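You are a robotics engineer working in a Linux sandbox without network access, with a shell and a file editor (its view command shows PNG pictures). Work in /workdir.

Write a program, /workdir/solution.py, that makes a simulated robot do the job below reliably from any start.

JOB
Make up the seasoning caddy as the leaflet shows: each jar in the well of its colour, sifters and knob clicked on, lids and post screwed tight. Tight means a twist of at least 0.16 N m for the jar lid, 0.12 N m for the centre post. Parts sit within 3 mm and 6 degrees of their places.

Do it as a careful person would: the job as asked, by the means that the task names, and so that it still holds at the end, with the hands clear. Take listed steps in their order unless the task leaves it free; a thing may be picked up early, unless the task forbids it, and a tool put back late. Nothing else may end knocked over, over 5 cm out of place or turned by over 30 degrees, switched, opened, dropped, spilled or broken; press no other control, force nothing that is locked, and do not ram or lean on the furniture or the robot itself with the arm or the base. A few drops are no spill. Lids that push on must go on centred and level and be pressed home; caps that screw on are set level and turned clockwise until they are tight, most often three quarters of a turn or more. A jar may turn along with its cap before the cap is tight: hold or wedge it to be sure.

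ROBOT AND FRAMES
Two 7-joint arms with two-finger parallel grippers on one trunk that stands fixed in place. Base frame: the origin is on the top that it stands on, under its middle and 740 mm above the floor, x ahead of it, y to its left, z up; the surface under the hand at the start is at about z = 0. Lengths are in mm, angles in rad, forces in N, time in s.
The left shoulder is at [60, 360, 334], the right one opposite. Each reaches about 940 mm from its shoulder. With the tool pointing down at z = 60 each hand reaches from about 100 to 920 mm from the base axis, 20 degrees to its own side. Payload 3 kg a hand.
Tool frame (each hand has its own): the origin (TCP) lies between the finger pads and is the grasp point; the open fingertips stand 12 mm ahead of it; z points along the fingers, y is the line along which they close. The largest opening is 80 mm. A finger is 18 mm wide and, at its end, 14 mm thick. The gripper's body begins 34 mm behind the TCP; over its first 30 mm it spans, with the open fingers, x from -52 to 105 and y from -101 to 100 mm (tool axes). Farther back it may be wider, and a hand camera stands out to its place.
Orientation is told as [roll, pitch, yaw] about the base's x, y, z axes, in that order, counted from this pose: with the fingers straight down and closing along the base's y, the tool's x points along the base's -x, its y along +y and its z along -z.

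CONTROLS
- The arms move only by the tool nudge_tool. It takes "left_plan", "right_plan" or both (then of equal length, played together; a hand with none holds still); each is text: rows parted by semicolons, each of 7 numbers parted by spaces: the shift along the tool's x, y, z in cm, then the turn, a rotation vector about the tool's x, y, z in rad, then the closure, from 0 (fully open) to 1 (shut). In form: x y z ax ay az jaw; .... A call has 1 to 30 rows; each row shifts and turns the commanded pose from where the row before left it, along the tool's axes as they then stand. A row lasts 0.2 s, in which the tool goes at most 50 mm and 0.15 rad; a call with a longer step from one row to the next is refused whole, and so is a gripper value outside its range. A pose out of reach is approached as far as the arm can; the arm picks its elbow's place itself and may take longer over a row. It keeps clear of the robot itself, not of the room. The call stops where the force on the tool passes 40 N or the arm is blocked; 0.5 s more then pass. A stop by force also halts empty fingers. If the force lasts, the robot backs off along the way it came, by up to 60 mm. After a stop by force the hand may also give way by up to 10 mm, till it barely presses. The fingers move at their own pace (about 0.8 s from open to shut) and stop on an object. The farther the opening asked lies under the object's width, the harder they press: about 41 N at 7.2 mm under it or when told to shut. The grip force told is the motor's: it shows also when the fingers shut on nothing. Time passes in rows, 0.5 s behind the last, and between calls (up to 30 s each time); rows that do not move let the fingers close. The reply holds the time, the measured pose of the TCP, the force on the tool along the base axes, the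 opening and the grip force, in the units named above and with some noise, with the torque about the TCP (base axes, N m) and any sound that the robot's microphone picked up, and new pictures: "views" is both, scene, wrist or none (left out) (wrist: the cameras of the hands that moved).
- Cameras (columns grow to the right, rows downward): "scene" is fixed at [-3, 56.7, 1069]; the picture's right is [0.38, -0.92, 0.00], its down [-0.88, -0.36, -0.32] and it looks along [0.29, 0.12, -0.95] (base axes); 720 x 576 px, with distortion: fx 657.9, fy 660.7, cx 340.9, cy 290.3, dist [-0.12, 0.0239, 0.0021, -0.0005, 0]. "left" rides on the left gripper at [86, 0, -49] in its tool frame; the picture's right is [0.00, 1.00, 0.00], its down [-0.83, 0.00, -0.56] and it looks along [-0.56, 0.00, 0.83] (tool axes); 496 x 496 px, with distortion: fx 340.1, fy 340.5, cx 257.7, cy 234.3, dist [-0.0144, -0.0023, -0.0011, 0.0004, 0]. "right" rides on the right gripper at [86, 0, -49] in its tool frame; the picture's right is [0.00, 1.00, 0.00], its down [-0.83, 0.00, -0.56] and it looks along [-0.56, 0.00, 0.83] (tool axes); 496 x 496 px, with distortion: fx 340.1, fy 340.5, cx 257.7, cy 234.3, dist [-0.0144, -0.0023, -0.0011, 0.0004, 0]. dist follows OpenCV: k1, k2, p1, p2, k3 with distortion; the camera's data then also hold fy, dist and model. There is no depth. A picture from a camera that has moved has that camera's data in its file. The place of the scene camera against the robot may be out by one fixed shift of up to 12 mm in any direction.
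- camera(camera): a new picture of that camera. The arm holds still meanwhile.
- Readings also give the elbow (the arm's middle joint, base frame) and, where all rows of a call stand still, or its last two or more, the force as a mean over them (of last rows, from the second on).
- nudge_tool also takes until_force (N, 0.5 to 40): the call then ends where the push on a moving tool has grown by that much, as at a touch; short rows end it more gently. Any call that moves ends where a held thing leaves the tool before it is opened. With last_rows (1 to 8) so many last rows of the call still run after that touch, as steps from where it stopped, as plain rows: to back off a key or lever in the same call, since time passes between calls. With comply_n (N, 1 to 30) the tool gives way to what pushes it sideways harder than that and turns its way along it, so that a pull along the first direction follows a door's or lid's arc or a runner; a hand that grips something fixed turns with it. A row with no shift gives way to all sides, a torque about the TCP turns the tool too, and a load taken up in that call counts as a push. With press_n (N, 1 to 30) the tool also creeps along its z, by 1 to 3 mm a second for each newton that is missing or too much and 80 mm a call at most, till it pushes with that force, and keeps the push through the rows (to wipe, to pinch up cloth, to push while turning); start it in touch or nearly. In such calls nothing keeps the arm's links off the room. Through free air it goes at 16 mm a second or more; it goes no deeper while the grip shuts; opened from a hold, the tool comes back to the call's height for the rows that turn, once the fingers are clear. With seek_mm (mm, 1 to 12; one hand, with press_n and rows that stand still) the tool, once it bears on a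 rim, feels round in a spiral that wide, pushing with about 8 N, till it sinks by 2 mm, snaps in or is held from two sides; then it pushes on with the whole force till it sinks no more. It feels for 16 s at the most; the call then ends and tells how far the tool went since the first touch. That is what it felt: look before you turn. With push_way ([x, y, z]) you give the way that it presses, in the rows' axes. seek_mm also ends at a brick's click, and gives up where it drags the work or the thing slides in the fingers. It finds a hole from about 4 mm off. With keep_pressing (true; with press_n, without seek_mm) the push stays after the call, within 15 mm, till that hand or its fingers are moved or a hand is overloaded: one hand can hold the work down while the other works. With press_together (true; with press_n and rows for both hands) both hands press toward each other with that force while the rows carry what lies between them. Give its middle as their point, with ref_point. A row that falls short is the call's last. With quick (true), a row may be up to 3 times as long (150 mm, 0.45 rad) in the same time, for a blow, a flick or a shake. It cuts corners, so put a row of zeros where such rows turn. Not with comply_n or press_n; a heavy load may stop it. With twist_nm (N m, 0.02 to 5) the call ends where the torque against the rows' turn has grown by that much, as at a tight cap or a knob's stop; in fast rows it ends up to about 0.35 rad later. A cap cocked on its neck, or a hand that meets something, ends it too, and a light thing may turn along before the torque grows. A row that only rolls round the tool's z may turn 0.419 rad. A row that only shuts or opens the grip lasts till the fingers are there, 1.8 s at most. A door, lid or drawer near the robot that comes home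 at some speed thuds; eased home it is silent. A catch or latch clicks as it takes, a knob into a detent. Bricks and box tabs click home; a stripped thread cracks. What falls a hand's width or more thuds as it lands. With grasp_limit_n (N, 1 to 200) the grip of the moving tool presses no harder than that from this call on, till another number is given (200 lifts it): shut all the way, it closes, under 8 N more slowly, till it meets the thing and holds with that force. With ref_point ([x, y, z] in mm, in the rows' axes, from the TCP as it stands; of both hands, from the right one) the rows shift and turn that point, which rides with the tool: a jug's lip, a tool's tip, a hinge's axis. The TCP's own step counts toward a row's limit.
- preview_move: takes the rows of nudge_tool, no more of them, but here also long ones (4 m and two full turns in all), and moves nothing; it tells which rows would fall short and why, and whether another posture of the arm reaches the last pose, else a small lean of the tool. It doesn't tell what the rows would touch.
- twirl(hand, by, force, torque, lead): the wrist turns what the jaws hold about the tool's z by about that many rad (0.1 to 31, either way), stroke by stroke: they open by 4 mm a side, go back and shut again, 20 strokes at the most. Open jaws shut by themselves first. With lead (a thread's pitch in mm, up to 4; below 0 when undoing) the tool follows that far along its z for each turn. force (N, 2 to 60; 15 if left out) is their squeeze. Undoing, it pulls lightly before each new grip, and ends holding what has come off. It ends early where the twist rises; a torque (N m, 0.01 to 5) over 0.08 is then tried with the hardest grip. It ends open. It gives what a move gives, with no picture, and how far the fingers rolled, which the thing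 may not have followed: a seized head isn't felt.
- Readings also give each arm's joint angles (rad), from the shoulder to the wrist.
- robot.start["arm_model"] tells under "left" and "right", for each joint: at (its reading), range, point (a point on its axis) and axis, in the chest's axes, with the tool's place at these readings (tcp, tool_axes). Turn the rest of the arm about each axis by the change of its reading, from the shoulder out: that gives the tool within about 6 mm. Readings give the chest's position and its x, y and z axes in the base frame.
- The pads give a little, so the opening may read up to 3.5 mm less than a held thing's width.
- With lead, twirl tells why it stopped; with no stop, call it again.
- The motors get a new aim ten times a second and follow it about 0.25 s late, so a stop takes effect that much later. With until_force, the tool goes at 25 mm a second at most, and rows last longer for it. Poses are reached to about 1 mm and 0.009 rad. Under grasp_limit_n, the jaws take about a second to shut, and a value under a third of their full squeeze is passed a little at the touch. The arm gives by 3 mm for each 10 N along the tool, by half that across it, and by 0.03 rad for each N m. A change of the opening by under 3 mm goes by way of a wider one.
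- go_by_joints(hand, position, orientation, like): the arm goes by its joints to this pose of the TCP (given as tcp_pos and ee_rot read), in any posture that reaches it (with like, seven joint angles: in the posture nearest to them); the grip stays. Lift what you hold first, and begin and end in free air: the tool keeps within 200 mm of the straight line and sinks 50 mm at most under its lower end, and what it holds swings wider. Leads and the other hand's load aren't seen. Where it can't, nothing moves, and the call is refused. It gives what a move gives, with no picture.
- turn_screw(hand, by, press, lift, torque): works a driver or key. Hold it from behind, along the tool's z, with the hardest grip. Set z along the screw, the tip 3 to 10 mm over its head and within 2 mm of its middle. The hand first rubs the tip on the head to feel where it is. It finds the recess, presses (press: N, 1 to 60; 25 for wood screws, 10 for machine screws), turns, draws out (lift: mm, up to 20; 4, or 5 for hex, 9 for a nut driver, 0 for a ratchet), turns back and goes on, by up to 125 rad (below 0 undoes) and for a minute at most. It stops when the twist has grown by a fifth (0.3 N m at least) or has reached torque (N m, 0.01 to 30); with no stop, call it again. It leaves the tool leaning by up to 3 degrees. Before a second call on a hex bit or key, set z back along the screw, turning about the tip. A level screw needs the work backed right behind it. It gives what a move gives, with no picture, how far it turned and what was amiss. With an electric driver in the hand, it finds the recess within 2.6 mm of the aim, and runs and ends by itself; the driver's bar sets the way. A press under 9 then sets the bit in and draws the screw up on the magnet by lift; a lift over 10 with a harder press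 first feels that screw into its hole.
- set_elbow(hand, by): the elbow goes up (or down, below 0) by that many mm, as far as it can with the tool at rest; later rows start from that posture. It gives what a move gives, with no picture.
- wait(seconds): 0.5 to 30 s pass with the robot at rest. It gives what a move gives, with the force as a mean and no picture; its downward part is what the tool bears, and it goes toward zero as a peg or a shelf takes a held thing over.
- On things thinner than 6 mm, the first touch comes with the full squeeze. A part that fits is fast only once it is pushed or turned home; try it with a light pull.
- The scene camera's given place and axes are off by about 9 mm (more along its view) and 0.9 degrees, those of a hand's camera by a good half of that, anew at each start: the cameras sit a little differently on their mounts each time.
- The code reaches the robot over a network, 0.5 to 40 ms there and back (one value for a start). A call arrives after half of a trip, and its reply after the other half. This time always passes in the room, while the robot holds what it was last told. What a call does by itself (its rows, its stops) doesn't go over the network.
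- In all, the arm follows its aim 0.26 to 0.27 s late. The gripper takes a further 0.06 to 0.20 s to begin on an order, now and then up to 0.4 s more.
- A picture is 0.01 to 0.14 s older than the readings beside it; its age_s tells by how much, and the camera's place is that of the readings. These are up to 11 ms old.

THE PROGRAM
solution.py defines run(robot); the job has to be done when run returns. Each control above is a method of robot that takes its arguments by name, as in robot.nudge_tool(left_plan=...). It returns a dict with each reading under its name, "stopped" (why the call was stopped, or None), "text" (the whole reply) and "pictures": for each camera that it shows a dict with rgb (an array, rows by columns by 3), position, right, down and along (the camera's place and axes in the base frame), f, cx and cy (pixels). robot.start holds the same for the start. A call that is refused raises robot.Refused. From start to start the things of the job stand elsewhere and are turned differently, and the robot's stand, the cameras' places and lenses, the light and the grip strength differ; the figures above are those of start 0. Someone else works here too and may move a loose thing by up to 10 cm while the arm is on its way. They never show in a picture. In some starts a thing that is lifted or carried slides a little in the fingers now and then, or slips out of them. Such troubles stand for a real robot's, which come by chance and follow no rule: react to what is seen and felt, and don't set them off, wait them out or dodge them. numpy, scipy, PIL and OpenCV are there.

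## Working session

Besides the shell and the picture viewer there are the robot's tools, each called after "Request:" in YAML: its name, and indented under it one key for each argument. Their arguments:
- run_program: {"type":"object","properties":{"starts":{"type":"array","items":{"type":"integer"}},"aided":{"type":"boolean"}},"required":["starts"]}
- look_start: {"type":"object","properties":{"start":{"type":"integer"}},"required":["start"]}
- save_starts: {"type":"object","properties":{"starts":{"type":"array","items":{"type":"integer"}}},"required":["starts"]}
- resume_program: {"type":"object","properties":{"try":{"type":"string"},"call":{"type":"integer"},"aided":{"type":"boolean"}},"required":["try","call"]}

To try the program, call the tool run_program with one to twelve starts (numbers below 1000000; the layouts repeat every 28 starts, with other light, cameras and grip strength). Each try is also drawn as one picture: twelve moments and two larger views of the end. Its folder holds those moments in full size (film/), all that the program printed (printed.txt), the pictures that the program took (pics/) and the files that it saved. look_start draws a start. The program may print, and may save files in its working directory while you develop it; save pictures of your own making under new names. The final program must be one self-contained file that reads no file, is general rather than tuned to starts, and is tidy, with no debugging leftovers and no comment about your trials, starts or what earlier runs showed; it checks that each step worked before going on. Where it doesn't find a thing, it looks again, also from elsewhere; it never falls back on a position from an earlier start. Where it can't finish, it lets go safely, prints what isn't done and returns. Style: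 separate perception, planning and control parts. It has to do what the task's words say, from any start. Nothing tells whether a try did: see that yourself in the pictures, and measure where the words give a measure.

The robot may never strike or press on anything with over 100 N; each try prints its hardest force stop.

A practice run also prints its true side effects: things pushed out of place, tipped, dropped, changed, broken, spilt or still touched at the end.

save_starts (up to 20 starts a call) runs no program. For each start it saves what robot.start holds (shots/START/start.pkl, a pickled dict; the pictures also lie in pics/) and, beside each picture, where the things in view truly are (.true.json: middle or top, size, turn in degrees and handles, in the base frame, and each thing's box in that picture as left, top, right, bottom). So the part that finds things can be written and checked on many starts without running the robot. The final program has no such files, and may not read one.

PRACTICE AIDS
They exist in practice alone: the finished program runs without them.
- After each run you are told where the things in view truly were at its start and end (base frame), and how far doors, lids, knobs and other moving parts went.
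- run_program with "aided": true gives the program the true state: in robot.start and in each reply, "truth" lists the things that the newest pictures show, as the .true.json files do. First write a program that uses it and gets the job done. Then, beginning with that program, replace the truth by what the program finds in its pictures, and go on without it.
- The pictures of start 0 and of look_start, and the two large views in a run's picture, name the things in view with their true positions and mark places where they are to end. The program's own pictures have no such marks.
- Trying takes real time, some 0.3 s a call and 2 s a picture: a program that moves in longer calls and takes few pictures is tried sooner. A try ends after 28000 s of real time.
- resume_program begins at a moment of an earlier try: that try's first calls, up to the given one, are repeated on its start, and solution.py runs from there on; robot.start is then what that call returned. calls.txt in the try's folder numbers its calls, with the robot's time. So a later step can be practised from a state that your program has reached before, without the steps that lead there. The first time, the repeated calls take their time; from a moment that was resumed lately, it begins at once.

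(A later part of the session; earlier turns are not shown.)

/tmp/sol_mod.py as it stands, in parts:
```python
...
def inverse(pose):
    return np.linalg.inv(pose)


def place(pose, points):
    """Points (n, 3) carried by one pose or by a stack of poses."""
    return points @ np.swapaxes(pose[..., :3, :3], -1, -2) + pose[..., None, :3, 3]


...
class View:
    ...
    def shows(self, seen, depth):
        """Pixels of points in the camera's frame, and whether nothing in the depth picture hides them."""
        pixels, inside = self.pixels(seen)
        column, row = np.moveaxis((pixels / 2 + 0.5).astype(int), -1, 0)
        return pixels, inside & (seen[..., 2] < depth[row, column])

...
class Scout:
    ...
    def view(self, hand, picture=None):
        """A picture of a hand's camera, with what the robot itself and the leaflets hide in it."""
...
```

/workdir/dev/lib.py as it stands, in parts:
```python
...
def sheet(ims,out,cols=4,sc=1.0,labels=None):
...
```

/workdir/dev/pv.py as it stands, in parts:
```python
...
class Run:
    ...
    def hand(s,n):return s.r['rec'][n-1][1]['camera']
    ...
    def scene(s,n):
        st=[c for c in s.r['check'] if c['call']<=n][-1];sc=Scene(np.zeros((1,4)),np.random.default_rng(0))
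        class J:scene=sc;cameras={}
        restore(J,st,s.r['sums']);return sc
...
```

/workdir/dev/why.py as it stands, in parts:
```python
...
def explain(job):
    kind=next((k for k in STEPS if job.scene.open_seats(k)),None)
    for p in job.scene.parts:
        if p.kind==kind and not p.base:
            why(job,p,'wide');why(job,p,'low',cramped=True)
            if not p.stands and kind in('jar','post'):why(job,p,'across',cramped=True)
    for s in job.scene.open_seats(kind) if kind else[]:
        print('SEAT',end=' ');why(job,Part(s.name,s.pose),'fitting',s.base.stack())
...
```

```bash
cd /workdir; sed -n 988,1040p runs/024_start0/log.txt | sed 's/, /,/g; s/cpu 0\.[0-9]//' | cut -c1-200; echo; grep -n "CONFIRM\|FIND\|MOVE\|RECOVER\|ADVANCE post" runs/024_start27/log.txt | grep -i "purple\|blue\|post\|left the tool" | cut -c1-190 | head -40
```

```text
  #714 1397.9 nudge1 l  p=[371.4,310.5,194.8] e=[-0.0,-0.2,-2.23] F=[0.0,-0.6,0.1] T=[0.02,0.02,0.0] op=51.9 cpu 3.4
  #715 1399.9 go_by l  p=[435.7,557.0,187.4] e=[-0.03,-0.07,-1.48] F=[0.1,0.3,-0.6] T=[0.03,0.01,-0.01] op=51.9 
  #716 1401.7 go_by l  p=[317.9,818.7,143.9] e=[0.0,-0.0,-0.76] F=[0.5,-0.3,-0.7] T=[0.02,0.05,-0.01] op=51.9 
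  #717 1402.7 go_by l  p=[318.0,818.3,73.9] e=[0.0,0.0,-0.76] F=[0.5,0.0,0.1] T=[0.0,0.01,0.01] op=51.9 
  #718 camera left 
CONFIRM knob False grades [0.49,0.48] moved [0. 0. 0.] at [318.1 818.4  14.1] 
RECOVER the knob is not where it was
ADVANCE knob at call 718
  #719 1406.5 go_by l  p=[318.5,802.7,162.2] e=[-0.0,0.3,-1.57] F=[-0.2,0.0,-0.8] T=[-0.02,0.03,0.0] op=51.9 cpu 2.3
  #720 camera left 
  #721 1410.3 go_by l  p=[304.5,795.4,160.1] e=[0.0,0.0,1.05] F=[0.2,-0.3,0.1] T=[0.01,0.0,0.01] op=51.9 
  #722 camera left 
FIND knob [[318.0,819.0,14.0]]
ADVANCE knob at call 722
MOVE knob left from [318.3 818.6  14.1] to hand () cost 1.2
  #723 1415.6 go_by l  p=[317.8,818.8,73.9] e=[0.0,-0.0,0.94] F=[-0.8,-0.7,-1.0] T=[0.03,0.0,-0.02] op=51.9 cpu 4.1
  #724 camera left 
CONFIRM knob True grades [0.47,0.42,0.51,0.5] moved [-0.1 -0.   0. ] at [318.2 818.6  14.1] 
  #725 1419.6 nudge16 l {'until_force': 5} p=[318.1,818.1,18.3] e=[0.0,-0.0,0.93] F=[-0.1,0.5,-0.1] T=[-0.02,0.03,-0.02] op=51.9 
  #726 1421.2 nudge1 l  p=[318.1,818.1,18.1] e=[-0.0,0.0,0.93] F=[-0.1,-0.8,-0.1] T=[0.01,0.03,0.01] op=37.3 
  #727 camera left 
HELD knob support [0.69] best 0.69 change [ 1.5  0.1 -0.9  0.5 -0.1 -0. ] given  seen 
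  #728 1423.5 nudge4 l  p=[318.1,817.7,59.5] e=[-0.0,-0.0,0.93] F=[0.6,-0.2,0.1] T=[-0.01,0.04,-0.01] op=0.0  stopped in row 4 (left hand): the held thing left the tool; the commanded pose is now the 
RECOVER the knob slipped out of the fingers
  #729 1425.0 wait r {'seconds': 1.0} p=[120.2,-694.2,469.9] e=[0.0,0.0,-1.39] F=[-0.4,0.5,0.3] T=[0.05,0.01,0.02] op=61.0 
  #730 1426.4 nudge1 l  p=[318.1,817.7,59.5] e=[-0.0,-0.0,0.93] F=[0.4,0.4,0.0] T=[0.01,0.05,0.0] op=51.9 
ADVANCE knob at call 730
  #731 1429.6 go_by l  p=[298.9,799.1,159.8] e=[-0.0,-0.0,0.79] F=[-0.1,0.3,-0.2] T=[-0.02,0.0,0.02] op=51.9 cpu 2.0
  #732 camera left 
  #733 1430.7 go_by l  p=[299.3,798.6,194.3] e=[-0.0,0.0,0.79] F=[0.3,0.7,-0.3] T=[0.01,0.02,0.0] op=51.9 
  #734 1433.2 go_by l  p=[408.0,793.9,128.6] e=[-0.0,0.9,-0.26] F=[-0.3,0.2,-0.1] T=[0.02,0.01,0.02] op=51.9 
  #735 camera left 
FIND knob [[319.0,819.0,14.0]]
ADVANCE knob at call 735
MOVE knob left from [319.1 819.   14.1] to hand () cost 1.5
  #736 1440.2 go_by l  p=[318.7,818.7,213.0] e=[0.0,0.0,1.12] F=[0.6,0.4,-0.1] T=[-0.02,0.0,-0.02] op=51.9 cpu 4.5
  #737 1441.5 go_by l  p=[318.9,818.7,73.8] e=[0.0,0.0,1.12] F=[-0.9,-0.8,-0.2] T=[-0.01,-0.01,-0.03] op=51.9 
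  #738 camera left 
CONFIRM knob True grades [0.51,0.47,0.6,0.59] moved [0.  0.2 0.1] at [319.1 819.2  14.1] 
  #739 1445.4 nudge16 l {'until_force': 5} p=[319.7,819.5,18.8] e=[-0.0,-0.0,1.14] F=[-0.7,0.4,-0.2] T=[0.01,0.01,0.0] op=51.9 
  #740 1446.4 nudge1 l  p=[319.6,819.5,18.6] e=[-0.0,-0.0,1.14] F=[-0.1,-0.1,1.0] T=[-0.01,-0.03,0.0] op=37.1 
  #741 camera left 
HELD knob support [0.7] best 0.7 change [ 1.   0.1 -0.8  0.3 -0.1  0. ] given  seen 
  #742 1448.0 nudge4 l  p=[320.2,820.2,59.1] e=[-0.0,-0.0,1.14] F=[0.2,0.0,0.3] T=[0.03,0.0,0.01] op=37.1 
  #743 1449.6 go_by l  p=[320.2,820.0,163.7] e=[-0.0,-0.0,1.14] F=[0.4,-0.2,0.5] T=[-0.03,-0.01,0.0] op=37.1 
  #744 1452.0 go_by l  p=[582.6,588.3,399.1] e=[-0.38,-0.46,0.69] F=[-0.3,-0.3,0.1] T=[0.01,-0.02,0.03] op=37.1 
  #745 1454.4 go_by l  p=[608.0,289.8,540.5] e=[-1.11,-0.51,0.48] F=[-0.1,-0.4,0.0] T=[0.0,-0.02,0.01] op=37.1 
  #746 1457.0 go_by l  p=[510.5,-10.0,469.4] e=[-1.57,-0.0,0.0] F=[0.6,0.0,-0.5] T=[-0.03,0.01,0.0] op=37.1 
  #747 1458.8 nudge1 r  p=[119.0,-694.5,469.6] e=[0.0,0.0,-1.39] F=[-0.5,0.1,0.5] T=[0.01,-0.04,0.02] op=51.9 
  #748 1461.3 go_by r  p=[356.6,-600.8,531.2] e=[0.66,-0.03,-1.2] F=[-0.1,0.3,1.0] T=[0.02,0.03,-0.01] op=51.9 
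  #749 1463.5 go_by r  p=[494.4,-403.1,557.1] e=[1.17,0.61,-0.79] F=[-0.2,-0.2,-0.4] T=[0.01,-0.01,0.01] op=51.9 
  #750 1466.0 go_by r  p=[509.6,-108.5,469.6] e=[-1.96,1.57,2.75] F=[-0.3,0.5,-0.2] T=[-0.01,-0.02,-0.01] op=51.9 
  #751 camera left 

40:FIND purple jar [[144.0, 631.0, 22.0]]
41:FIND blue jar [[259.0, 749.0, 48.0]]
42:FIND post [[326.0, 752.0, 13.0]]
109:MOVE blue jar left from [259.4 748.3  47.7] to seat [314.8 271.9  10.1] cost 4.8
113:CONFIRM blue jar True grades [0.37, 0.37, 0.51, 0.49] moved [-0.3 -0.5 -0.1] at [259.1 747.7  47.5] err [ 0.1 -0.3 -0.5] tilt 0:0
125:RECOVER the blue jar has shifted in the fingers
138:MOVE blue jar left from [468.  704.   47.7] to seat [314.8 271.9  10.1] cost 4.3
142:CONFIRM blue jar True grades [0.37, 0.42] moved [ 0.4  1.8 -0. ] at [468.4 705.8  47.7] err [-0.6 -0.2 -0.3] tilt 0:0
210:MOVE purple jar left from [144.3 630.6  21.9] to table [148. 664.   0.] cost 14.3
214:CONFIRM purple jar True grades [0.42, 0.43, 0.57, 0.57] moved [0.2 0.2 0.1] at [144.5 630.9  22. ] err [ 1.5  0.9 -0. ] tilt 90:90
220:RECOVER the purple jar is not where it was
229:FIND purple jar [[144.0, 632.0, 22.0]]
275:MOVE purple jar left from [144.  631.6  21.9] to table [148. 664.   0.] cost 14.5
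280:CONFIRM purple jar True grades [0.41, 0.39, 0.57, 0.54] moved [0.2 0.1 0.2] at [144.2 631.7  22.1] err [1.2 0.7 0.1] tilt 90:90
286:RECOVER the purple jar is not where it was
293:FIND purple jar [[144.0, 632.0, 22.0]]
295:MOVE purple jar left from [144.3 631.7  21.9] to table [148. 664.   0.] cost 14.6
300:CONFIRM purple jar True grades [0.44, 0.44, 0.54, 0.53] moved [0.  0.3 0.1] at [144.3 632.   22. ] err [ 0.3  0.  -0. ] tilt 90:90
307:RECOVER the purple jar is not where it was
314:FIND purple jar [[144.0, 633.0, 22.0]]
316:MOVE purple jar left from [144.1 632.8  21.9] to table [148. 664.   0.] cost 14.7
321:CONFIRM purple jar True grades [0.39, 0.43, 0.56, 0.55] moved [-0.1  0.2  0. ] at [144.  633.1  21.9] err [-0.   0.1 -0.1] tilt 90:90
326:RECOVER the purple jar is not where it was
335:FIND purple jar [[145.0, 633.0, 22.0]]
337:MOVE purple jar left from [144.8 632.9  21.9] to table [148. 664.   0.] cost 14.7
342:CONFIRM purple jar True grades [0.39, 0.42, 0.55, 0.53] moved [0.  0.2 0.1] at [144.8 633.1  22. ] err [ 0.8  0.1 -0. ] tilt 90:90
347:RECOVER the purple jar is not where it was
354:FIND purple jar [[145.0, 633.0, 22.0]]
356:MOVE purple jar left from [145.4 633.1  21.9] to table [148. 664.   0.] cost 14.7
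361:CONFIRM purple jar True grades [0.41, 0.4, 0.55, 0.52] moved [0.2 0.2 0.2] at [145.6 633.3  22. ] err [0.6 0.3 0. ] tilt 90:90
367:RECOVER the purple jar is not where it was
374:FIND purple jar [[146.0, 633.0, 22.0]]
376:MOVE purple jar left from [146.2 633.2  21.9] to table [148. 664.   0.] cost 14.7
381:CONFIRM purple jar True grades [0.39, 0.42, 0.54, 0.54] moved [0.1 0.2 0.1] at [146.2 633.4  22. ] err [ 0.2  0.4 -0. ] tilt 90:90
401:MOVE purple jar left from [148.  664.   47.7] to seat [395.6 246.8  10.1] cost 3.4
405:CONFIRM purple jar True grades [0.5, 0.41] moved [-0.3  0.5 -0.1] at [147.7 664.5  47.6] err [-0.3 -0.5 -0.4] tilt 0:0
440:CONFIRM purple jar True grades [0.38] moved [ 0.8  0.  -0. ] at [395.5 247.4  57.8] err [-0.5  0.4 -0.2] tilt 0:0
553:CONFIRM blue jar True grades [0.37] moved [ 0.4  0.5 -0. ] at [314.6 273.8  57.8] err [ 0.6  0.8 -0.2] tilt 0:0
814:ADVANCE post at call 594
815:MOVE post left from [325.9 751.2  13.2] to table [ 91.7 726.6  17.6] cost 3.1
```

```bash
cd /workdir; f(){ sed -n $2p runs/024_start$1/log.txt | sed 's/, /,/g; s/cpu 0\.[0-9]//; s/-0\.0\([],]\)/0\1/g; s/\([[,]\)0\.0\([],]\)/\10\2/g' | cut -c1-${3:-190}; }; f 27 113,125; echo; f 27 214,220; f 27 381,390; echo; f 27 814,850
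```

```text
CONFIRM blue jar True grades [0.37,0.37,0.51,0.49] moved [-0.3 -0.5 -0.1] at [259.1 747.7  47.5] err [ 0.1 -0.3 -0.5] tilt 0:0
  #95 200.0 nudge16 l {'until_force': 5} p=[259.7,746.9,68.7] e=[0,-0.2,0.98] F=[0.1,-0.3,0.8] T=[0.03,0.01,-0.06] op=58.4 
  #96 200.8 go_by l  p=[258.8,747.3,69.7] e=[0,-0.2,0.98] F=[0,-0.1,0.5] T=[0.04,0.01,-0.02] op=58.4 
  #97 202.5 nudge1 l  p=[258.9,747.6,69.7] e=[0,-0.2,0.99] F=[-0.2,0.2,0.9] T=[-0.06,-0.02,0.05] op=43.3 
  #98 camera left 
HELD blue jar support [0.55] best 0.55 change [ 0.2 -0.1  0.3 -0.2 -0.4  0.1] given err [ 0.1  0.7 -0.5] tilt 0:0 seen err [ 0.1  0.7 -0.8] tilt 0:0
  #99 204.6 nudge4 l  p=[259.0,747.4,111.1] e=[0,-0.2,0.98] F=[0,0.4,-0.6] T=[-0.03,0.01,0.01] op=43.3 
  #100 211.3 go_by l  p=[428.4,502.1,423.4] e=[0.72,-0.5,-1.17] F=[-0.2,0.6,-1.3] T=[0,-0.01,-0.01] op=43.2 cpu 1.0
  #101 213.3 go_by l  p=[314.1,272.1,122.1] e=[0,-0.2,-2.82] F=[-0.2,-0.3,-1.4] T=[0.01,0,0.01] op=43.2 
  #102 camera left 
HELD blue jar support [0.15] best 0.54 change [ -2.2  -0.    0.5   0.3 -12.4  -0.2] given err [-2.1 -1.   2.6] tilt 1:3 seen err [-8.8 -3.1  3.2] tilt 13:3
CONFIRM caddy True grades [0.25,0.77] moved [-0.  0. -0.] at [337.7 203.7  20.1] err [-0.3 -0.3  0.1] tilt 0:0
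RECOVER the blue jar has shifted in the fingers

CONFIRM purple jar True grades [0.42,0.43,0.57,0.57] moved [0.2 0.2 0.1] at [144.5 630.9  22. ] err [ 1.5  0.9 -0. ] tilt 90:90
  #167 381.1 nudge16 l {'until_force': 5} p=[124.5,622.2,26.9] e=[-0.32,-0.35,0.53] F=[0,0.4,1.0] T=[0.05,0.01,0.02] op=58.6  stopped in row 16 (left hand): force changed; the commanded pose
  #168 382.7 go_by l  p=[124.3,622.4,27.9] e=[-0.32,-0.35,0.53] F=[0.3,-0.2,0.2] T=[0.01,0,0.01] op=58.6 
  #169 384.2 nudge1 l  p=[122.7,624.7,32.1] e=[-0.32,-0.35,0.53] F=[-0.2,1.5,10.3] T=[0.22,0.12,0] op=47.6 
  #170 385.6 nudge1 l  p=[123.0,625.0,31.6] e=[-0.32,-0.35,0.53] F=[0,-0.2,-0.8] T=[-0.03,0,0.01] op=58.7 
  #171 387.1 nudge5 l  p=[99.5,627.7,77.9] e=[-0.32,-0.35,0.53] F=[-0.8,0.1,0.3] T=[0,0.01,0] op=58.7 
RECOVER the purple jar is not where it was
CONFIRM purple jar True grades [0.39,0.42,0.54,0.54] moved [0.1 0.2 0.1] at [146.2 633.4  22. ] err [ 0.2  0.4 -0. ] tilt 90:90
  #285 618.2 nudge14 l {'until_force': 5} p=[127.7,624.3,27.9] e=[-0.32,-0.35,0.53] F=[0.5,-0.5,0.8] T=[-0.04,-0.02,0.04] op=58.9 
  #286 619.0 go_by l  p=[126.6,624.5,27.7] e=[-0.32,-0.35,0.53] F=[-0.1,0,0.7] T=[-0.04,-0.04,0] op=58.9 
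  #287 620.7 nudge1 l  p=[126.1,624.4,27.8] e=[-0.32,-0.35,0.53] F=[0.1,0.3,3.5] T=[0.05,-0.02,-0.03] op=44.9 
  #288 camera left 
HELD purple jar support [0.36] best 0.65 change [-0.9 -0.1  0.1  0.4 10.2 -0. ] given err [ 1.  -1.2 -2.7] tilt 90:90 seen err [ 1.  -2.6 -6.1] tilt 80:90
  #289 623.7 nudge4 l  p=[124.7,623.5,70.0] e=[-0.32,-0.35,0.53] F=[0.3,1.3,-0.1] T=[0.01,0.04,0.01] op=44.9 
  #290 625.0 go_by l  p=[125.2,623.6,104.6] e=[-0.32,-0.35,0.53] F=[0.5,0.3,-0.7] T=[0,0.01,0.02] op=44.9 
  #291 626.9 go_by l  p=[180.6,584.3,164.8] e=[-0.59,0.17,-0.08] F=[0,0.3,-0.7] T=[0.02,-0.01,0] op=44.8 
  #292 628.9 go_by l  p=[148.1,664.7,322.4] e=[0,1.2,0.01] F=[-0.1,-0.7,-1.1] T=[-0.03,0,-0.01] op=44.7 

ADVANCE post at call 594
MOVE post left from [325.9 751.2  13.2] to table [ 91.7 726.6  17.6] cost 3.1
  #595 1253.8 nudge1 l  p=[118.8,694.2,469.8] e=[0,0.0,1.4] F=[-0.3,-0.1,0.1] T=[0.01,-0.01,-0.01] op=36.2 cpu 3.0
  #596 1255.0 go_by r  p=[313.6,273.5,195.5] e=[0,0.0,-3.09] F=[-0.4,-0.7,-0.1] T=[-0.05,0.02,-0.03] op=60.9 
  #597 1258.2 go_by r  p=[594.4,-421.3,362.0] e=[-0.07,0.24,0.9] F=[-0.6,-0.4,-0.6] T=[0,-0.04,-0.01] op=60.9 
  #598 1261.3 go_by r  p=[119.1,-695.0,470.2] e=[0,0,-1.4] F=[-0.1,-0.3,-0.6] T=[0.01,0.02,-0.02] op=60.9 
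  #599 1263.0 go_by l  p=[319.4,732.6,244.7] e=[0,0.05,1.23] F=[-0.1,-1.1,-0.1] T=[0.02,-0.01,0.02] op=36.2 
  #600 1264.5 go_by l  p=[319.6,732.0,69.6] e=[0,0.05,1.23] F=[0.1,-0.2,-0.1] T=[0,0.03,-0.01] op=36.2 
  #601 camera left 
CONFIRM post True grades [0.69,0.76] moved [ 0.3  0.4 -0.2] at [326.3 751.5  13. ] 
  #602 1268.4 nudge16 l {'until_force': 5} p=[318.2,729.4,13.6] e=[-0.02,0.05,1.23] F=[-0.4,0.1,-0.8] T=[0.01,-0.01,-0.01] op=36.2 
  #603 1269.4 nudge1 l  p=[318.0,729.5,13.6] e=[-0.02,0.05,1.23] F=[0.5,1.4,-0.3] T=[0.02,0,0.02] op=21.0 
  #604 camera left 
HELD post support [0.69] best 0.69 change [-0.  -0.1 -0.2  0.  -0.2  0.1] given  seen 
  #605 1271.4 nudge4 l  p=[319.1,730.5,55.3] e=[-0.02,0.05,1.23] F=[-0.4,-0.2,-0.7] T=[-0.02,0.03,-0.02] op=21.0 
  #606 1274.3 go_by l  p=[355.1,688.1,179.6] e=[0.13,0.35,-0.67] F=[0.4,-0.5,1.2] T=[0,-0.01,0.03] op=0.1  heard: thud stopped (left hand): the held thing left the tool; the commanded pose i
RECOVER the left arm did not arrive: stopped (left hand): the held thing left the tool; the commanded pose is now the measured one
  #607 1275.9 wait r {'seconds': 1.0} p=[119.3,-694.7,470.4] e=[0,0,-1.4] F=[-0.4,-0.3,-0.8] T=[0.04,0.01,-0.02] op=60.9 
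  #608 1277.2 nudge1 l  p=[355.2,688.5,179.3] e=[0.13,0.35,-0.67] F=[0,0.5,0.2] T=[0.01,-0.03,0] op=36.1 
ADVANCE post at call 608
  #609 1280.9 go_by l  p=[393.0,694.5,150.8] e=[0,0.6,-0.26] F=[-0.1,0.3,-0.6] T=[-0.03,0.03,0.02] op=36.1 cpu 2.1
  #610 camera left 
  #611 1282.6 go_by l  p=[314.2,695.9,160.4] e=[0,0,0.53] F=[-0.2,0.2,0.4] T=[0.01,-0.01,-0.01] op=36.1 
  #612 camera left 
FIND post [[293.0,824.0,14.0]]
ADVANCE post at call 612
RECOVER no post can be brought to its place
ADVANCE post at call 612
RECOVER no post can be brought to its place
ADVANCE post at call 612
RECOVER no post can be brought to its place
ADVANCE post at call 612
RECOVER no post can be brought to its place
ADVANCE post at call 612
RECOVER no post can be brought to its place
ADVANCE post at call 612
RECOVER no post can be brought to its place
```

```bash
cd /workdir; grep -n "^CONFIRM\|^FIND\|^MOVE\|^RECOVER" runs/024_start11/log.txt | cut -c1-170 | uniq -f1 | head -70; cat dev/why.py dev/re.py dev/x5.py
```

```text
38:FIND red jar [[110.0, 6.0, 48.0]]
39:FIND yellow jar [[201.0, 422.0, 22.0]]
40:FIND green jar [[356.0, 213.0, 56.0]]
41:FIND purple jar [[400.0, 77.0, 56.0]]
42:FIND blue jar []
43:FIND post [[60.0, 235.0, 68.0]]
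44:FIND knob [[360.0, 318.0, 22.0]]
45:FIND lid [[368.0, -558.0, 15.0], [403.0, -440.0, 18.0], [207.0, -414.0, 18.0], [309.0, -325.0, 18.0], [121.0, -236.0, 10.0]]
46:FIND sifter [[396.0, -360.0, 12.0], [147.0, -121.0, 4.0], [168.0, -588.0, 4.0], [547.0, -335.0, 4.0], [422.0, -255.0, 9.0]]
107:FIND blue jar []
136:RECOVER a blue jar is nowhere to be seen
161:FIND blue jar []
190:RECOVER a blue jar is nowhere to be seen
215:FIND blue jar [[-82.0, 288.0, 31.0]]
217:MOVE purple jar left from [400.5  76.8  55.6] to seat [375.6 -45.5  10.3] cost 2.7
222:CONFIRM purple jar True grades [0.15, -0.14, -0.3, 0.13, 0.22, -0.25, -0.28, 0.19] moved [-0.5  0.3 -0.1] at [399.9  77.   55.6] err [  66.9 -343.     7.6] tilt 0:0
233:CONFIRM caddy True grades [0.76, 0.85] moved [ 0.  -0.   0.1] at [319.6 -90.8  20.3] err [-0.4  0.2  0.3] tilt 0:0
240:MOVE green jar left from [356.3 212.9  55.6] to seat [ 380.  -130.1   10.3] cost 2.9
243:CONFIRM green jar True grades [0.35, 0.34, 0.47, 0.44] moved [-0.5  0.1  0. ] at [355.8 213.   55.7] err [-0.2  0.  -0.3] tilt 0:0
253:CONFIRM caddy True grades [0.71, 0.78] moved [-0.1 -0.   0. ] at [319.6 -90.8  20.4] err [-0.4  0.2  0.4] tilt 0:0
260:MOVE red jar left from [110.1   5.3  47.6] to table [324. 192.   8.] cost 8.8
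264:CONFIRM red jar True grades [0.51, 0.23, 0.44, 0.41] moved [-0.4  0.7 -0. ] at [109.7   6.   47.6] err [-0.3 -0.  -0.4] tilt 0:0
269:RECOVER the red jar is not where it was
275:FIND red jar [[110.0, 6.0, 48.0]]
277:MOVE red jar left from [110.5   5.6  47.7] to table [324. 192.   8.] cost 8.7
282:CONFIRM red jar True grades [0.38, 0.21, 0.26, 0.41] moved [-0.5  0.6 -0.2] at [110.    6.2  47.5] err [ 0.   0.2 -0.5] tilt 0:0
300:MOVE red jar left from [324.  192.   55.7] to seat [247.7 -94.5  10.4] cost 3.1
303:CONFIRM red jar False grades [-0.07, -0.21] moved [0. 0. 0.] at [324.  192.   55.7] err [-8.   0.  -0.3] tilt 0:0
304:RECOVER the red jar is not where it was
311:FIND red jar [[332.0, 192.0, 55.0]]
313:MOVE red jar left from [331.8 192.   55.5] to seat [247.7 -94.5  10.4] cost 3.3
317:CONFIRM red jar True grades [0.54, 0.49, 0.47, 0.44] moved [-0.1 -0.  -0. ] at [331.7 191.9  55.4] err [-0.3 -0.1 -0.6] tilt 0:0
328:CONFIRM caddy True grades [0.87, 0.78] moved [-0.  0.  0.] at [319.6 -90.8  20.4] err [-0.4  0.2  0.4] tilt 0:0
339:CONFIRM yellow jar True grades [0.42, 0.42, 0.53, 0.48] moved [-0.3 -0.3  0. ] at [200.6 421.2  21.9] err [-0.4 -0.8 -0.1] tilt 90:90
351:FIND yellow jar []
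355:FIND yellow jar [[209.0, 470.0, 22.0]]
357:RECOVER no jar can be brought to its place
from dev.dry import *
def top(scene,out=None,sc=0.55):
    im=np.full((int(950*sc),int(1900*sc),3),255,np.uint8);y0=scene.caddy.pose[1,3]
    def px(p):return np.int32(np.c_[(y0+950-p[:,1])*sc,(800-p[:,0])*sc])
    def dots(P,c,r=1):
        for u in px(P):cv2.circle(im,tuple(map(int,u)),r,c,-1)
    dots(scene.table.cells[scene.floor.ravel()>0],(230,230,200),3);dots(scene.leaflets,(170,170,170));dots(scene.clutter,(0,140,255),2);dots(STAND[STAND[:,2]<141],(90,90,90))
    C=dict(red=(0,0,255),yellow=(0,200,220),green=(0,160,0),purple=(200,0,160),blue=(255,60,0),lid=(0,0,0),sifter=(200,150,150),post=(30,60,120),knob=(30,60,120),caddy=(120,170,220))
    for p in scene.parts:dots(p.cloud(),C[p.name.split()[0]])
    for h in HANDS:
        for r in UPRIGHT_REACH:cv2.circle(im,tuple(map(int,px(SHOULDER[h][None])[0])),int(r*sc),(200,220,200))
    b,l,r=scene.walls;cv2.polylines(im,[px(np.array([[b,-1200],[b,l],[-100,l]]))],False,(0,0,0))
    if out:cv2.imwrite(out,im)
    return im
def arm_parts(room,joints):
    links,tool=room.arm.balls(joints)
    hand=carry_balls(tool,np.r_[HAND_BALLS[::2],HAND_BALLS[-3:-2],[(0,40,0,12),(0,-40,0,12)]])
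    column=links[...,LINK_OF_BALL<=1,:];moving,outer=links[...,LINK_OF_BALL>=2,:],links[...,LINK_OF_BALL>=4,:]
    return dict(things=room.gap(moving),table=(moving[...,2]-moving[...,3]).min(-1),outcol=ball_gap(outer,column),handcol=ball_gap(hand,column),
      handarm=ball_gap(hand,links[...,(LINK_OF_BALL>=2)&(LINK_OF_BALL<=4),:]),other=ball_gap(np.concatenate([moving,hand],-2),room.other))
def why(job,part,style,without=None,cramped=False):
    pl=job.planner;print(part.name,style,part.middle.round(),'lean',np.degrees(lean(part.pose)).round(),'axis',part.pose[:3,2],'radii',[round(length(part.middle[:2]-SHOULDER[h][:2])) for h in HANDS])
    grasps=grasps_of(part.name,style);without=without or [part]
    for hand in HANDS:
        room,opening=pl.room(hand,without),OPENING[part.kind]
        if part.shape.square:ways=grid(np.arange(4)*TURN/4,[0,.3,-.3] if cramped else [0],range(len(grasps)))
        else:ways=grid(np.arctan2(part.pose[2,1],part.pose[2,0])+np.arange(24)*TURN/24,[0],range(len(grasps)))
        exact=part.pose@rot_z(ways[:,0]+ways[:,1])@np.array([g.tool for g in grasps])[ways[:,2].astype(int)]
        tools=clear_of_floor(exact,part);lift=(tools-exact)[:,2,3]
        gaps=room.hand_gap(tools[:,None]@shift(-UP*np.linspace(0,APPROACH,4)[:,None]),opening).min(1)
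        a=(lift<(4.5 if part.kind=='sifter' else 8))&(tools[:,2,2]<-.35);b=a&(gaps>1.5)
        idx,q=room.arm.postures(tools);ik=np.zeros(len(tools),bool);ik[idx]=True
        c,_=room.best_postures(tools)
        hs=pl.holds(hand,part,grasps,without,cramped=cramped)
        print('  ',hand,'n',len(tools),'down',a.sum(),'gap',b.sum(),'maxgap(ik)',gaps[a&ik].max().round(1) if (a&ik).any() else None,'ik',(a&ik).sum(),(b&ik).sum(),'free',(a&np.isfinite(c)).sum(),(b&np.isfinite(c)).sum(),'holds',[round(h.grasp.tilt,1) for h in hs])
        sel=b[idx]
        if sel.any() and not (b&np.isfinite(c)).any():
            g=room.arm_gap(q[sel]);i=g.argmax();print('      best arm gap',g[i].round(),{k:int(v) for k,v in arm_parts(room,q[sel][i]).items()},q[sel][i])
def save(job,n):
    s=job.scene
    pickle.dump(dict(parts=[(p.name,p.pose,s.parts.index(p.base) if p.base else None) for p in s.parts],leaflets=s.leaflets,clutter=s.clutter,walls=s.walls,near_walls=s.near_walls,
      cams={h:(c.mount,c.error,c.cast) for h,c in job.cameras.items()}),open(f'/tmp/stuck{n}.pkl','wb'))
def stuck(n):
    start=pickle.load(open(f'/workdir/shots/{n%100}/start.pkl','rb'));R=Fake(start);patch()
    job=Job(R);restore(job,pickle.load(open(f'/tmp/stuck{n}.pkl','rb')),SC[n%100][1]);job.cruise=CRUISE;job.park('left');job.park('right');return job
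def explain(job):
    kind=next((k for k in STEPS if job.scene.open_seats(k)),None)
    for p in job.scene.parts:
        if p.kind==kind and not p.base:
            why(job,p,'wide');why(job,p,'low',cramped=True)
            if not p.stands and kind in('jar','post'):why(job,p,'across',cramped=True)
    for s in job.scene.open_seats(kind) if kind else[]:
        print('SEAT',end=' ');why(job,Part(s.name,s.pose),'fitting',s.base.stack())
if __name__=='__main__':
    L.PATIENCE=0
    for n in map(int,sys.argv[1:]):
        job=dry(n,False);top(job.scene,f'/tmp/top{n}.png');save(job,n);explain(job)
# restore a real run's state at an advance into the dry harness
from dev.dry import *
def at(folder,call):
    r=rec(folder);st=[c for c in r['check'] if c['call']<=call][-1]
    start=pickle.load(open('/workdir/shots/0/start.pkl','rb'));R=Fake(start)
    R.q={h:np.array(st['joints'][h]) for h in HANDS};R.op={h:60. for h in HANDS};R.start={**start,**R.reply()}
    patch()
    job=Job(R);restore(job,st,r['sums']);job.cruise=CRUISE;job.parked=set(st['parked']);job.planner.rest=dict(st['rest'])
    co=job.carry_out
    def carry(m):R.kind=m.part.kind;print('MOVE',m.part.name,m.pick.hand,round(m.cost,1),len(m.puts));co(m)
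    job.carry_out=carry
    return job
from dev.why import *
L.PATIENCE=0
for n in map(int,sys.argv[1:]):
    def edit(job):restore(job,pickle.load(open(f'/tmp/stuck{n}.pkl','rb')),SC[n][1])
    job=dry(n,False,edit);top(job.scene,f'/tmp/top{n}.png');save(job,100+n);explain(job)
```

```bash
cd /workdir; export OMP_NUM_THREADS=1; sed -n 217,223p runs/024_start11/log.txt | cut -c1-100; cat dev/bench.py; cat > dev/c2.py <<'E'
from dev.pv import *
R=Run('024_start11')
print({h:c.cast for h,c in R.cams.items()})
ims=[];lab=[]
for tgt in ([400,77,56],[333,420,48],[320,-91,20]):
    k=0
    for n in R.file:
        v=R.view(n); s=place(inverse(v.pose),np.array([tgt],float)); px,ok=v.shows(s,v.fixed_depth)
        if ok[0] and k<8 and (n<60 or 180<n<200):
            ims.append(cv2.resize(cv2.getRectSubPix(v.rgb,(100,100),tuple(map(float,px[0]))),None,fx=2,fy=2,interpolation=cv2.INTER_CUBIC)); lab.append(f'{n} {R.hand(n)[0]}'); k+=1
    for _ in range(8-k): ims.append(np.zeros((200,200,3),np.uint8)); lab.append('')
sheet(ims,'/tmp/a.jpg',8,1,lab)
E
python -m dev.c2
```

```text
MOVE purple jar left from [400.5  76.8  55.6] to seat [375.6 -45.5  10.3] cost 2.7
  #197 422.5 nudge1 l  p=[400.3, 360.2, 470.4] e=[0.0, 0.0, -0.0] F=[-0.4, -0.1, 0.7] T=[-0.03, 0.02
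  #198 425.7 go_by r  p=[119.0, -695.2, 470.3] e=[0.0, 0.0, -1.4] F=[-0.2, -0.2, -0.2] T=[0.0, -0.02
  #199 427.9 go_by l  p=[400.1, 76.3, 133.1] e=[-0.0, 0.0, -0.61] F=[0.1, 0.2, 0.5] T=[-0.01, -0.02,
  #200 camera left cpu 0.0
CONFIRM purple jar True grades [0.15, -0.14, -0.3, 0.13, 0.22, -0.25, -0.28, 0.19] moved [-0.5  0.3 
  #201 432.4 nudge16 l {'until_force': 5} p=[400.7, 77.7, 77.6] e=[-0.0, 0.0, -0.62] F=[0.6, -0.5, -
# survey perception on recorded pictures of any layout
from dev.p9 import *
from dev.pv import Run, truth0
import dev.lib as L
def data(s):
    if isinstance(s,int) and s in FILES:
        d,cams,A=setup(s)
        for v in A:mask(v)
        return cams,[v for v in A if v.tag in('start','side','survey')],[v for v in A if v.tag=='caddy'],d['truth']
    f=s if isinstance(s,str) else glob.glob(f'/workdir/runs/01[34]_start{s}')[0].split('/')[-1]
    R=Run(f);end=min(R.r['check'][0]['call'],90);ns=[n for n in R.file if n<=end]
    for c in R.cams.values():c.error=np.zeros(6)
    A=[R.view(n) for n in ns];T=[]
    for t in [t for n in ns for t in R.r['rec'][n-1][2].get('truth',[])]:
        if not any(u['name']==t['name'] and length(np.array(u['centre'])-t['centre'])<9 for u in T):T.append(t)
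    return R.cams,[v for v in A if v.given[2,3]>350],[v for v in A if v.given[2,3]<=350],T
def bench(s):
    cams,V,C,T=data(s);T=[t for t in T if t['name'] in NAME];FITS=[]
    def near(p):
        c=[t for t in T if NAME[t['name']]==p.name]
        return min(c,key=lambda t:length(p.middle-t['centre'])) if c else {'centre':[9e3,0,0],'tilt':0}
    def ident(*a):
        v,p=I0(*a)
        if p and not under_stand(p.middle) and not any(overlap(p,q) for q in S.parts):FITS.append((p.kind,v-max(0,length(p.middle-S.caddy.middle)-620)/400,length(p.middle-near(p)['centre'])))
        return v,p
    L.identify=ident
    S=Scene(np.array([[550.,500,300,50]]),np.random.default_rng(0));t=time.process_time()
    align_cameras(V,list(cams.values()));S.map_table(V);S.map_leaflets(V)
    if not S.find_caddy(V):print('NO CADDY',s);return
    for n in SEARCH_ORDER:S.find(n,V)
    S.map_clutter(V)
    for v in C:v.fixed_depth=v.depth_with(balls_at(S.leaflets,8))
    S.calibrate(V+C,list(cams.values()));out=[];E=[]
    for p in S.parts:
        m=near(p);e=p.middle-m['centre']+[0,0,.6];E.append(length(e))
        if length(e)>3 or abs(np.degrees(lean(p.pose))-m['tilt'])>4:out.append(f"{p.name} {e.round(0)} {np.degrees(lean(p.pose)):.0f}:{m['tilt']}")
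    print('==',s,f'cpu {time.process_time()-t:.0f} med {np.median(E):.1f}',{n:S.lacking(n) for n in NEEDED if S.lacking(n)} or '',' | '.join(out),flush=True)
    pickle.dump(FITS,open(f'/tmp/fits_{os.environ.get("TAG","")}_{s}.pkl','wb'))
I0=L.identify
if __name__=='__main__':
    import os
    for s in sys.argv[1:]:bench(int(s) if s.isdigit() else s)
{'left': array([ 0.02, -0.04]), 'right': array([-0.01,  0.02])}
```

View /tmp/a.jpg

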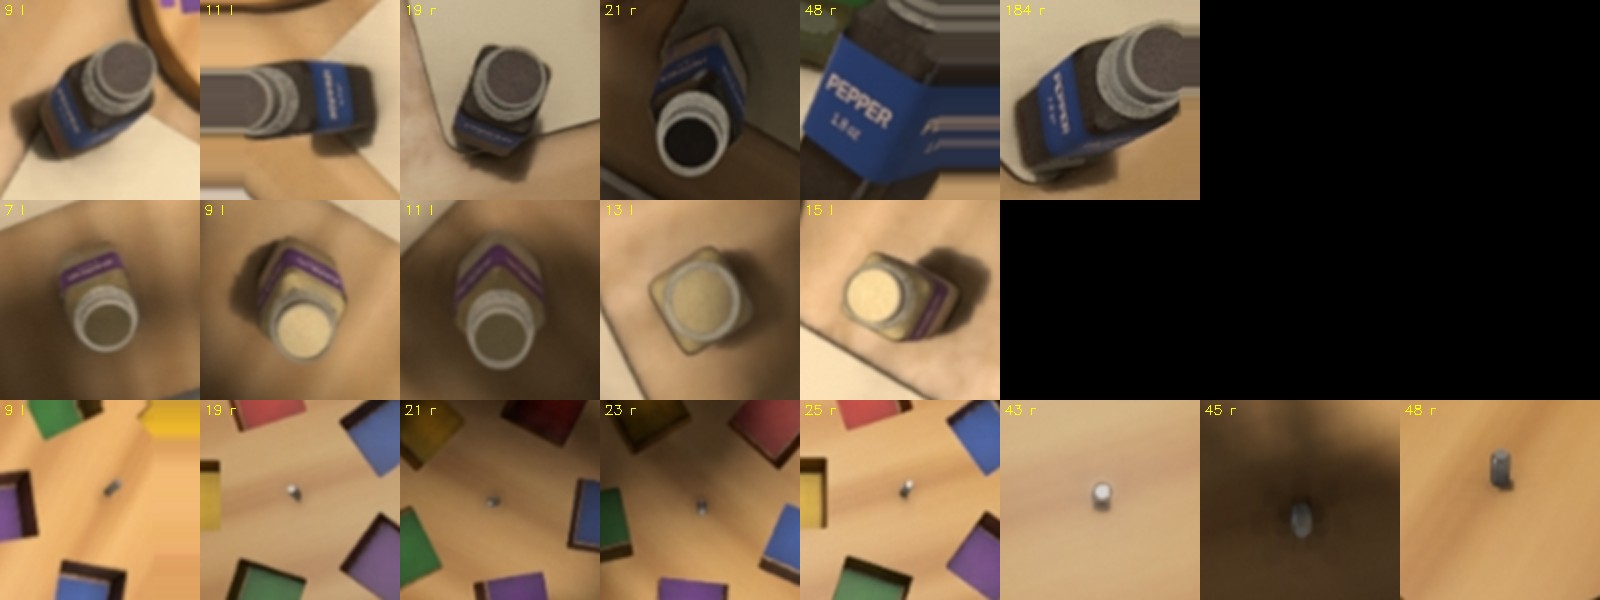

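```bash
cd /workdir; export OMP_NUM_THREADS=1 OPENBLAS_NUM_THREADS=1; sed -n 334,350p runs/024_start11/log.txt | sed 's/, /,/g' | cut -c1-200; cat > dev/c3.py <<'E'
from dev.re import *
from dev.why import top, explain
ims=[]
for f,c in (('024_start11',290),('024_start27',612)):
    job=at(f,c); print(f,job.scene.walls); ims.append(top(job.scene,sc=0.8)[...,::-1]); explain(job)
sheet(ims,'/tmp/a.jpg',1,0.9)
E
python -m dev.c3
```

```text
ADVANCE jar at call 275
  #276 601.8 nudge1 l  p=[248.5,-106.3,133.0] e=[-0.0,0.2,-1.52] F=[0.3,0.3,0.2] T=[0.01,0.06,-0.02] op=0.0 cpu 7.8
  #277 604.4 go_by l  p=[222.7,340.2,218.6] e=[0.0,0.9,-0.39] F=[0.4,0.3,-0.5] T=[-0.05,-0.01,-0.01] op=0.0 cpu 0.4
  #278 605.9 go_by l  p=[223.1,340.3,78.4] e=[0.0,0.9,-0.39] F=[-0.3,-0.4,0.4] T=[0.02,0.03,0.04] op=0.0 cpu 0.0
  #279 camera left cpu 0.0
CONFIRM yellow jar True grades [0.42,0.42,0.53,0.48] moved [-0.3 -0.3  0. ] at [200.6 421.2  21.9] err [-0.4 -0.8 -0.1] tilt 90:90
  #280 609.9 nudge15 l {'until_force': 5} p=[184.9,355.4,46.1] e=[0.0,0.9,-0.4] F=[0.8,0.1,-0.4] T=[0.04,-0.01,-0.03] op=0.0 cpu 0.4
  #281 go_by_joints go_by_joints was refused: it found no way there; nothing moved [0.2,0.2,0.0,2.94,-0.2,0.9,0.0]
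  #282 610.8 nudge2 l {'until_force': 8} p=[185.0,355.4,46.2] e=[0.0,0.9,-0.4] F=[-0.8,-0.5,0.6] T=[0.01,0.0,0.0] op=0.0 cpu 0.0
  #283 613.2 nudge9 l {'until_force': 12} p=[217.1,386.5,46.6] e=[0.0,0.9,-0.4] F=[-0.4,-0.5,0.0] T=[0.02,-0.01,0.0] op=0.0 cpu 0.0
  #284 614.5 nudge1 l  p=[217.1,386.5,46.5] e=[0.0,0.9,-0.4] F=[0.5,0.7,0.1] T=[0.01,0.01,-0.01] op=58.2 cpu 0.0
  #285 616.1 nudge5 l  p=[256.1,370.3,80.4] e=[0.0,0.9,-0.4] F=[-0.4,0.2,-0.1] T=[0.03,0.0,0.02] op=58.2 cpu 0.0
  #286 617.2 go_by l  p=[308.2,397.6,128.1] e=[-0.0,0.9,-0.52] F=[1.3,-0.6,-0.5] T=[0.02,0.01,0.01] op=58.2 cpu 0.2
  #287 camera left cpu 0.0
  #288 618.4 go_by l  p=[307.9,398.0,163.2] e=[0.0,0.9,-0.52] F=[-0.2,-0.8,0.3] T=[0.0,-0.03,0.01] op=58.2 cpu 0.2
  #289 619.7 go_by l  p=[258.2,328.2,95.6] e=[-0.0,1.2,-1.31] F=[-0.3,-0.1,-0.8] T=[-0.02,0.02,-0.02] op=58.2 cpu 0.0
  #290 camera left cpu 0.0
024_start11 [  780.   544. -1300.]
yellow jar wide [201. 422.  22.] lean 90.0 axis [-0.32  0.95  0.  ] radii [154, 794]
   left n 44 down 8 gap 0 maxgap(ik) -75.3 ik 6 0 free 0 0 holds []
   right n 44 down 8 gap 0 maxgap(ik) None ik 0 0 free 0 0 holds []
yellow jar low [201. 422.  22.] lean 90.0 axis [-0.32  0.95  0.  ] radii [154, 794]
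   left n 516 down 90 gap 0 maxgap(ik) -55.4 ik 41 0 free 0 0 holds []
   right n 516 down 90 gap 0 maxgap(ik) None ik 0 0 free 0 0 holds []
yellow jar across [201. 422.  22.] lean 90.0 axis [-0.32  0.95  0.  ] radii [154, 794]
   left n 192 down 48 gap 0 maxgap(ik) -66.1 ik 7 0 free 0 0 holds []
   right n 192 down 48 gap 0 maxgap(ik) -23.8 ik 16 0 free 0 0 holds []
blue jar wide [-82. 288.  31.] lean 105.0 axis [-0.1   0.96 -0.25] radii [159, 663]
   left n 44 down 4 gap 0 maxgap(ik) -58.3 ik 2 0 free 0 0 holds []
   right n 44 down 4 gap 0 maxgap(ik) None ik 0 0 free 0 0 holds []
blue jar low [-82. 288.  31.] lean 105.0 axis [-0.1   0.96 -0.25] radii [159, 663]
   left n 516 down 60 gap 0 maxgap(ik) -41.0 ik 28 0 free 0 0 holds []
   right n 516 down 60 gap 0 maxgap(ik) -42.6 ik 8 0 free 0 0 holds []
blue jar across [-82. 288.  31.] lean 105.0 axis [-0.1   0.96 -0.25] radii [159, 663]
   left n 192 down 42 gap 0 maxgap(ik) -31.1 ik 10 0 free 0 0 holds []
   right n 192 down 42 gap 0 maxgap(ik) -31.1 ik 30 0 free 0 0 holds []
SEAT yellow jar fitting [ 301. -160.   58.] lean 0.0 axis [0. 0. 1.] radii [573, 313]
   left n 20 down 20 gap 18 maxgap(ik) 25.6 ik 20 18 free 20 18 holds [np.float64(0.0), np.float64(0.0), np.float64(0.2), np.float64(0.2), np.float64(-0.2), np.float64(-0.2), np.float64(0.4), np.float64(-0.4), np.float64(0.4), np.float64(-0.4)]
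   right n 20 down 20 gap 18 maxgap(ik) 25.6 ik 15 13 free 15 13 holds [np.float64(0.0), np.float64(0.0), np.float64(0.2), np.float64(-0.2), np.float64(0.2), np.float64(0.4), np.float64(-0.4)]
SEAT blue jar fitting [294. -24.  58.] lean 0.0 axis [0. 0. 1.] radii [449, 410]
   left n 20 down 20 gap 18 maxgap(ik) 25.6 ik 18 16 free 18 16 holds [np.float64(0.0), np.float64(0.0), np.float64(0.2), np.float64(0.2), np.float64(-0.2), np.float64(-0.2), np.float64(-0.4), np.float64(0.4), np.float64(0.4), np.float64(-0.4)]
   right n 20 down 20 gap 18 maxgap(ik) 25.6 ik 18 16 free 18 16 holds [np.float64(0.0), np.float64(0.0), np.float64(0.2), np.float64(0.2), np.float64(-0.2), np.float64(-0.2), np.float64(0.4), np.float64(-0.4), np.float64(-0.4), np.float64(0.4)]
024_start27 [  780.   840. -1300.]
post wide [293. 824.  14.] lean 92.0 axis [ 0.99 -0.13 -0.04] radii [519, 1207]
   left n 264 down 6 gap 0 maxgap(ik) -85.1 ik 6 0 free 0 0 holds []
   right n 264 down 6 gap 0 maxgap(ik) None ik 0 0 free 0 0 holds []
post low [293. 824.  14.] lean 92.0 axis [ 0.99 -0.13 -0.04] radii [519, 1207]
   left n 1368 down 62 gap 0 maxgap(ik) -71.5 ik 62 0 free 0 0 holds []
   right n 1368 down 62 gap 0 maxgap(ik) None ik 0 0 free 0 0 holds []
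post across [293. 824.  14.] lean 92.0 axis [ 0.99 -0.13 -0.04] radii [519, 1207]
   left n 384 down 28 gap 0 maxgap(ik) -80.0 ik 26 0 free 0 0 holds []
   right n 384 down 28 gap 0 maxgap(ik) None ik 0 0 free 0 0 holds []
SEAT post fitting [337. 205.  96.] lean 0.0 axis [0. 0. 1.] radii [317, 629]
   left n 120 down 120 gap 120 maxgap(ik) 28.8 ik 105 105 free 103 103 holds [np.float64(0.0), np.float64(0.0), np.float64(0.2), np.float64(0.2), np.float64(-0.2), np.float64(-0.2), np.float64(0.4), np.float64(-0.4), np.float64(0.4), np.float64(-0.4)]
   right n 120 down 120 gap 120 maxgap(ik) 28.8 ik 120 120 free 119 119 holds [np.float64(0.0), np.float64(0.0), np.float64(0.2), np.float64(-0.2), np.float64(-0.2), np.float64(0.2), np.float64(0.4), np.float64(0.4), np.float64(-0.4), np.float64(-0.4)]
```

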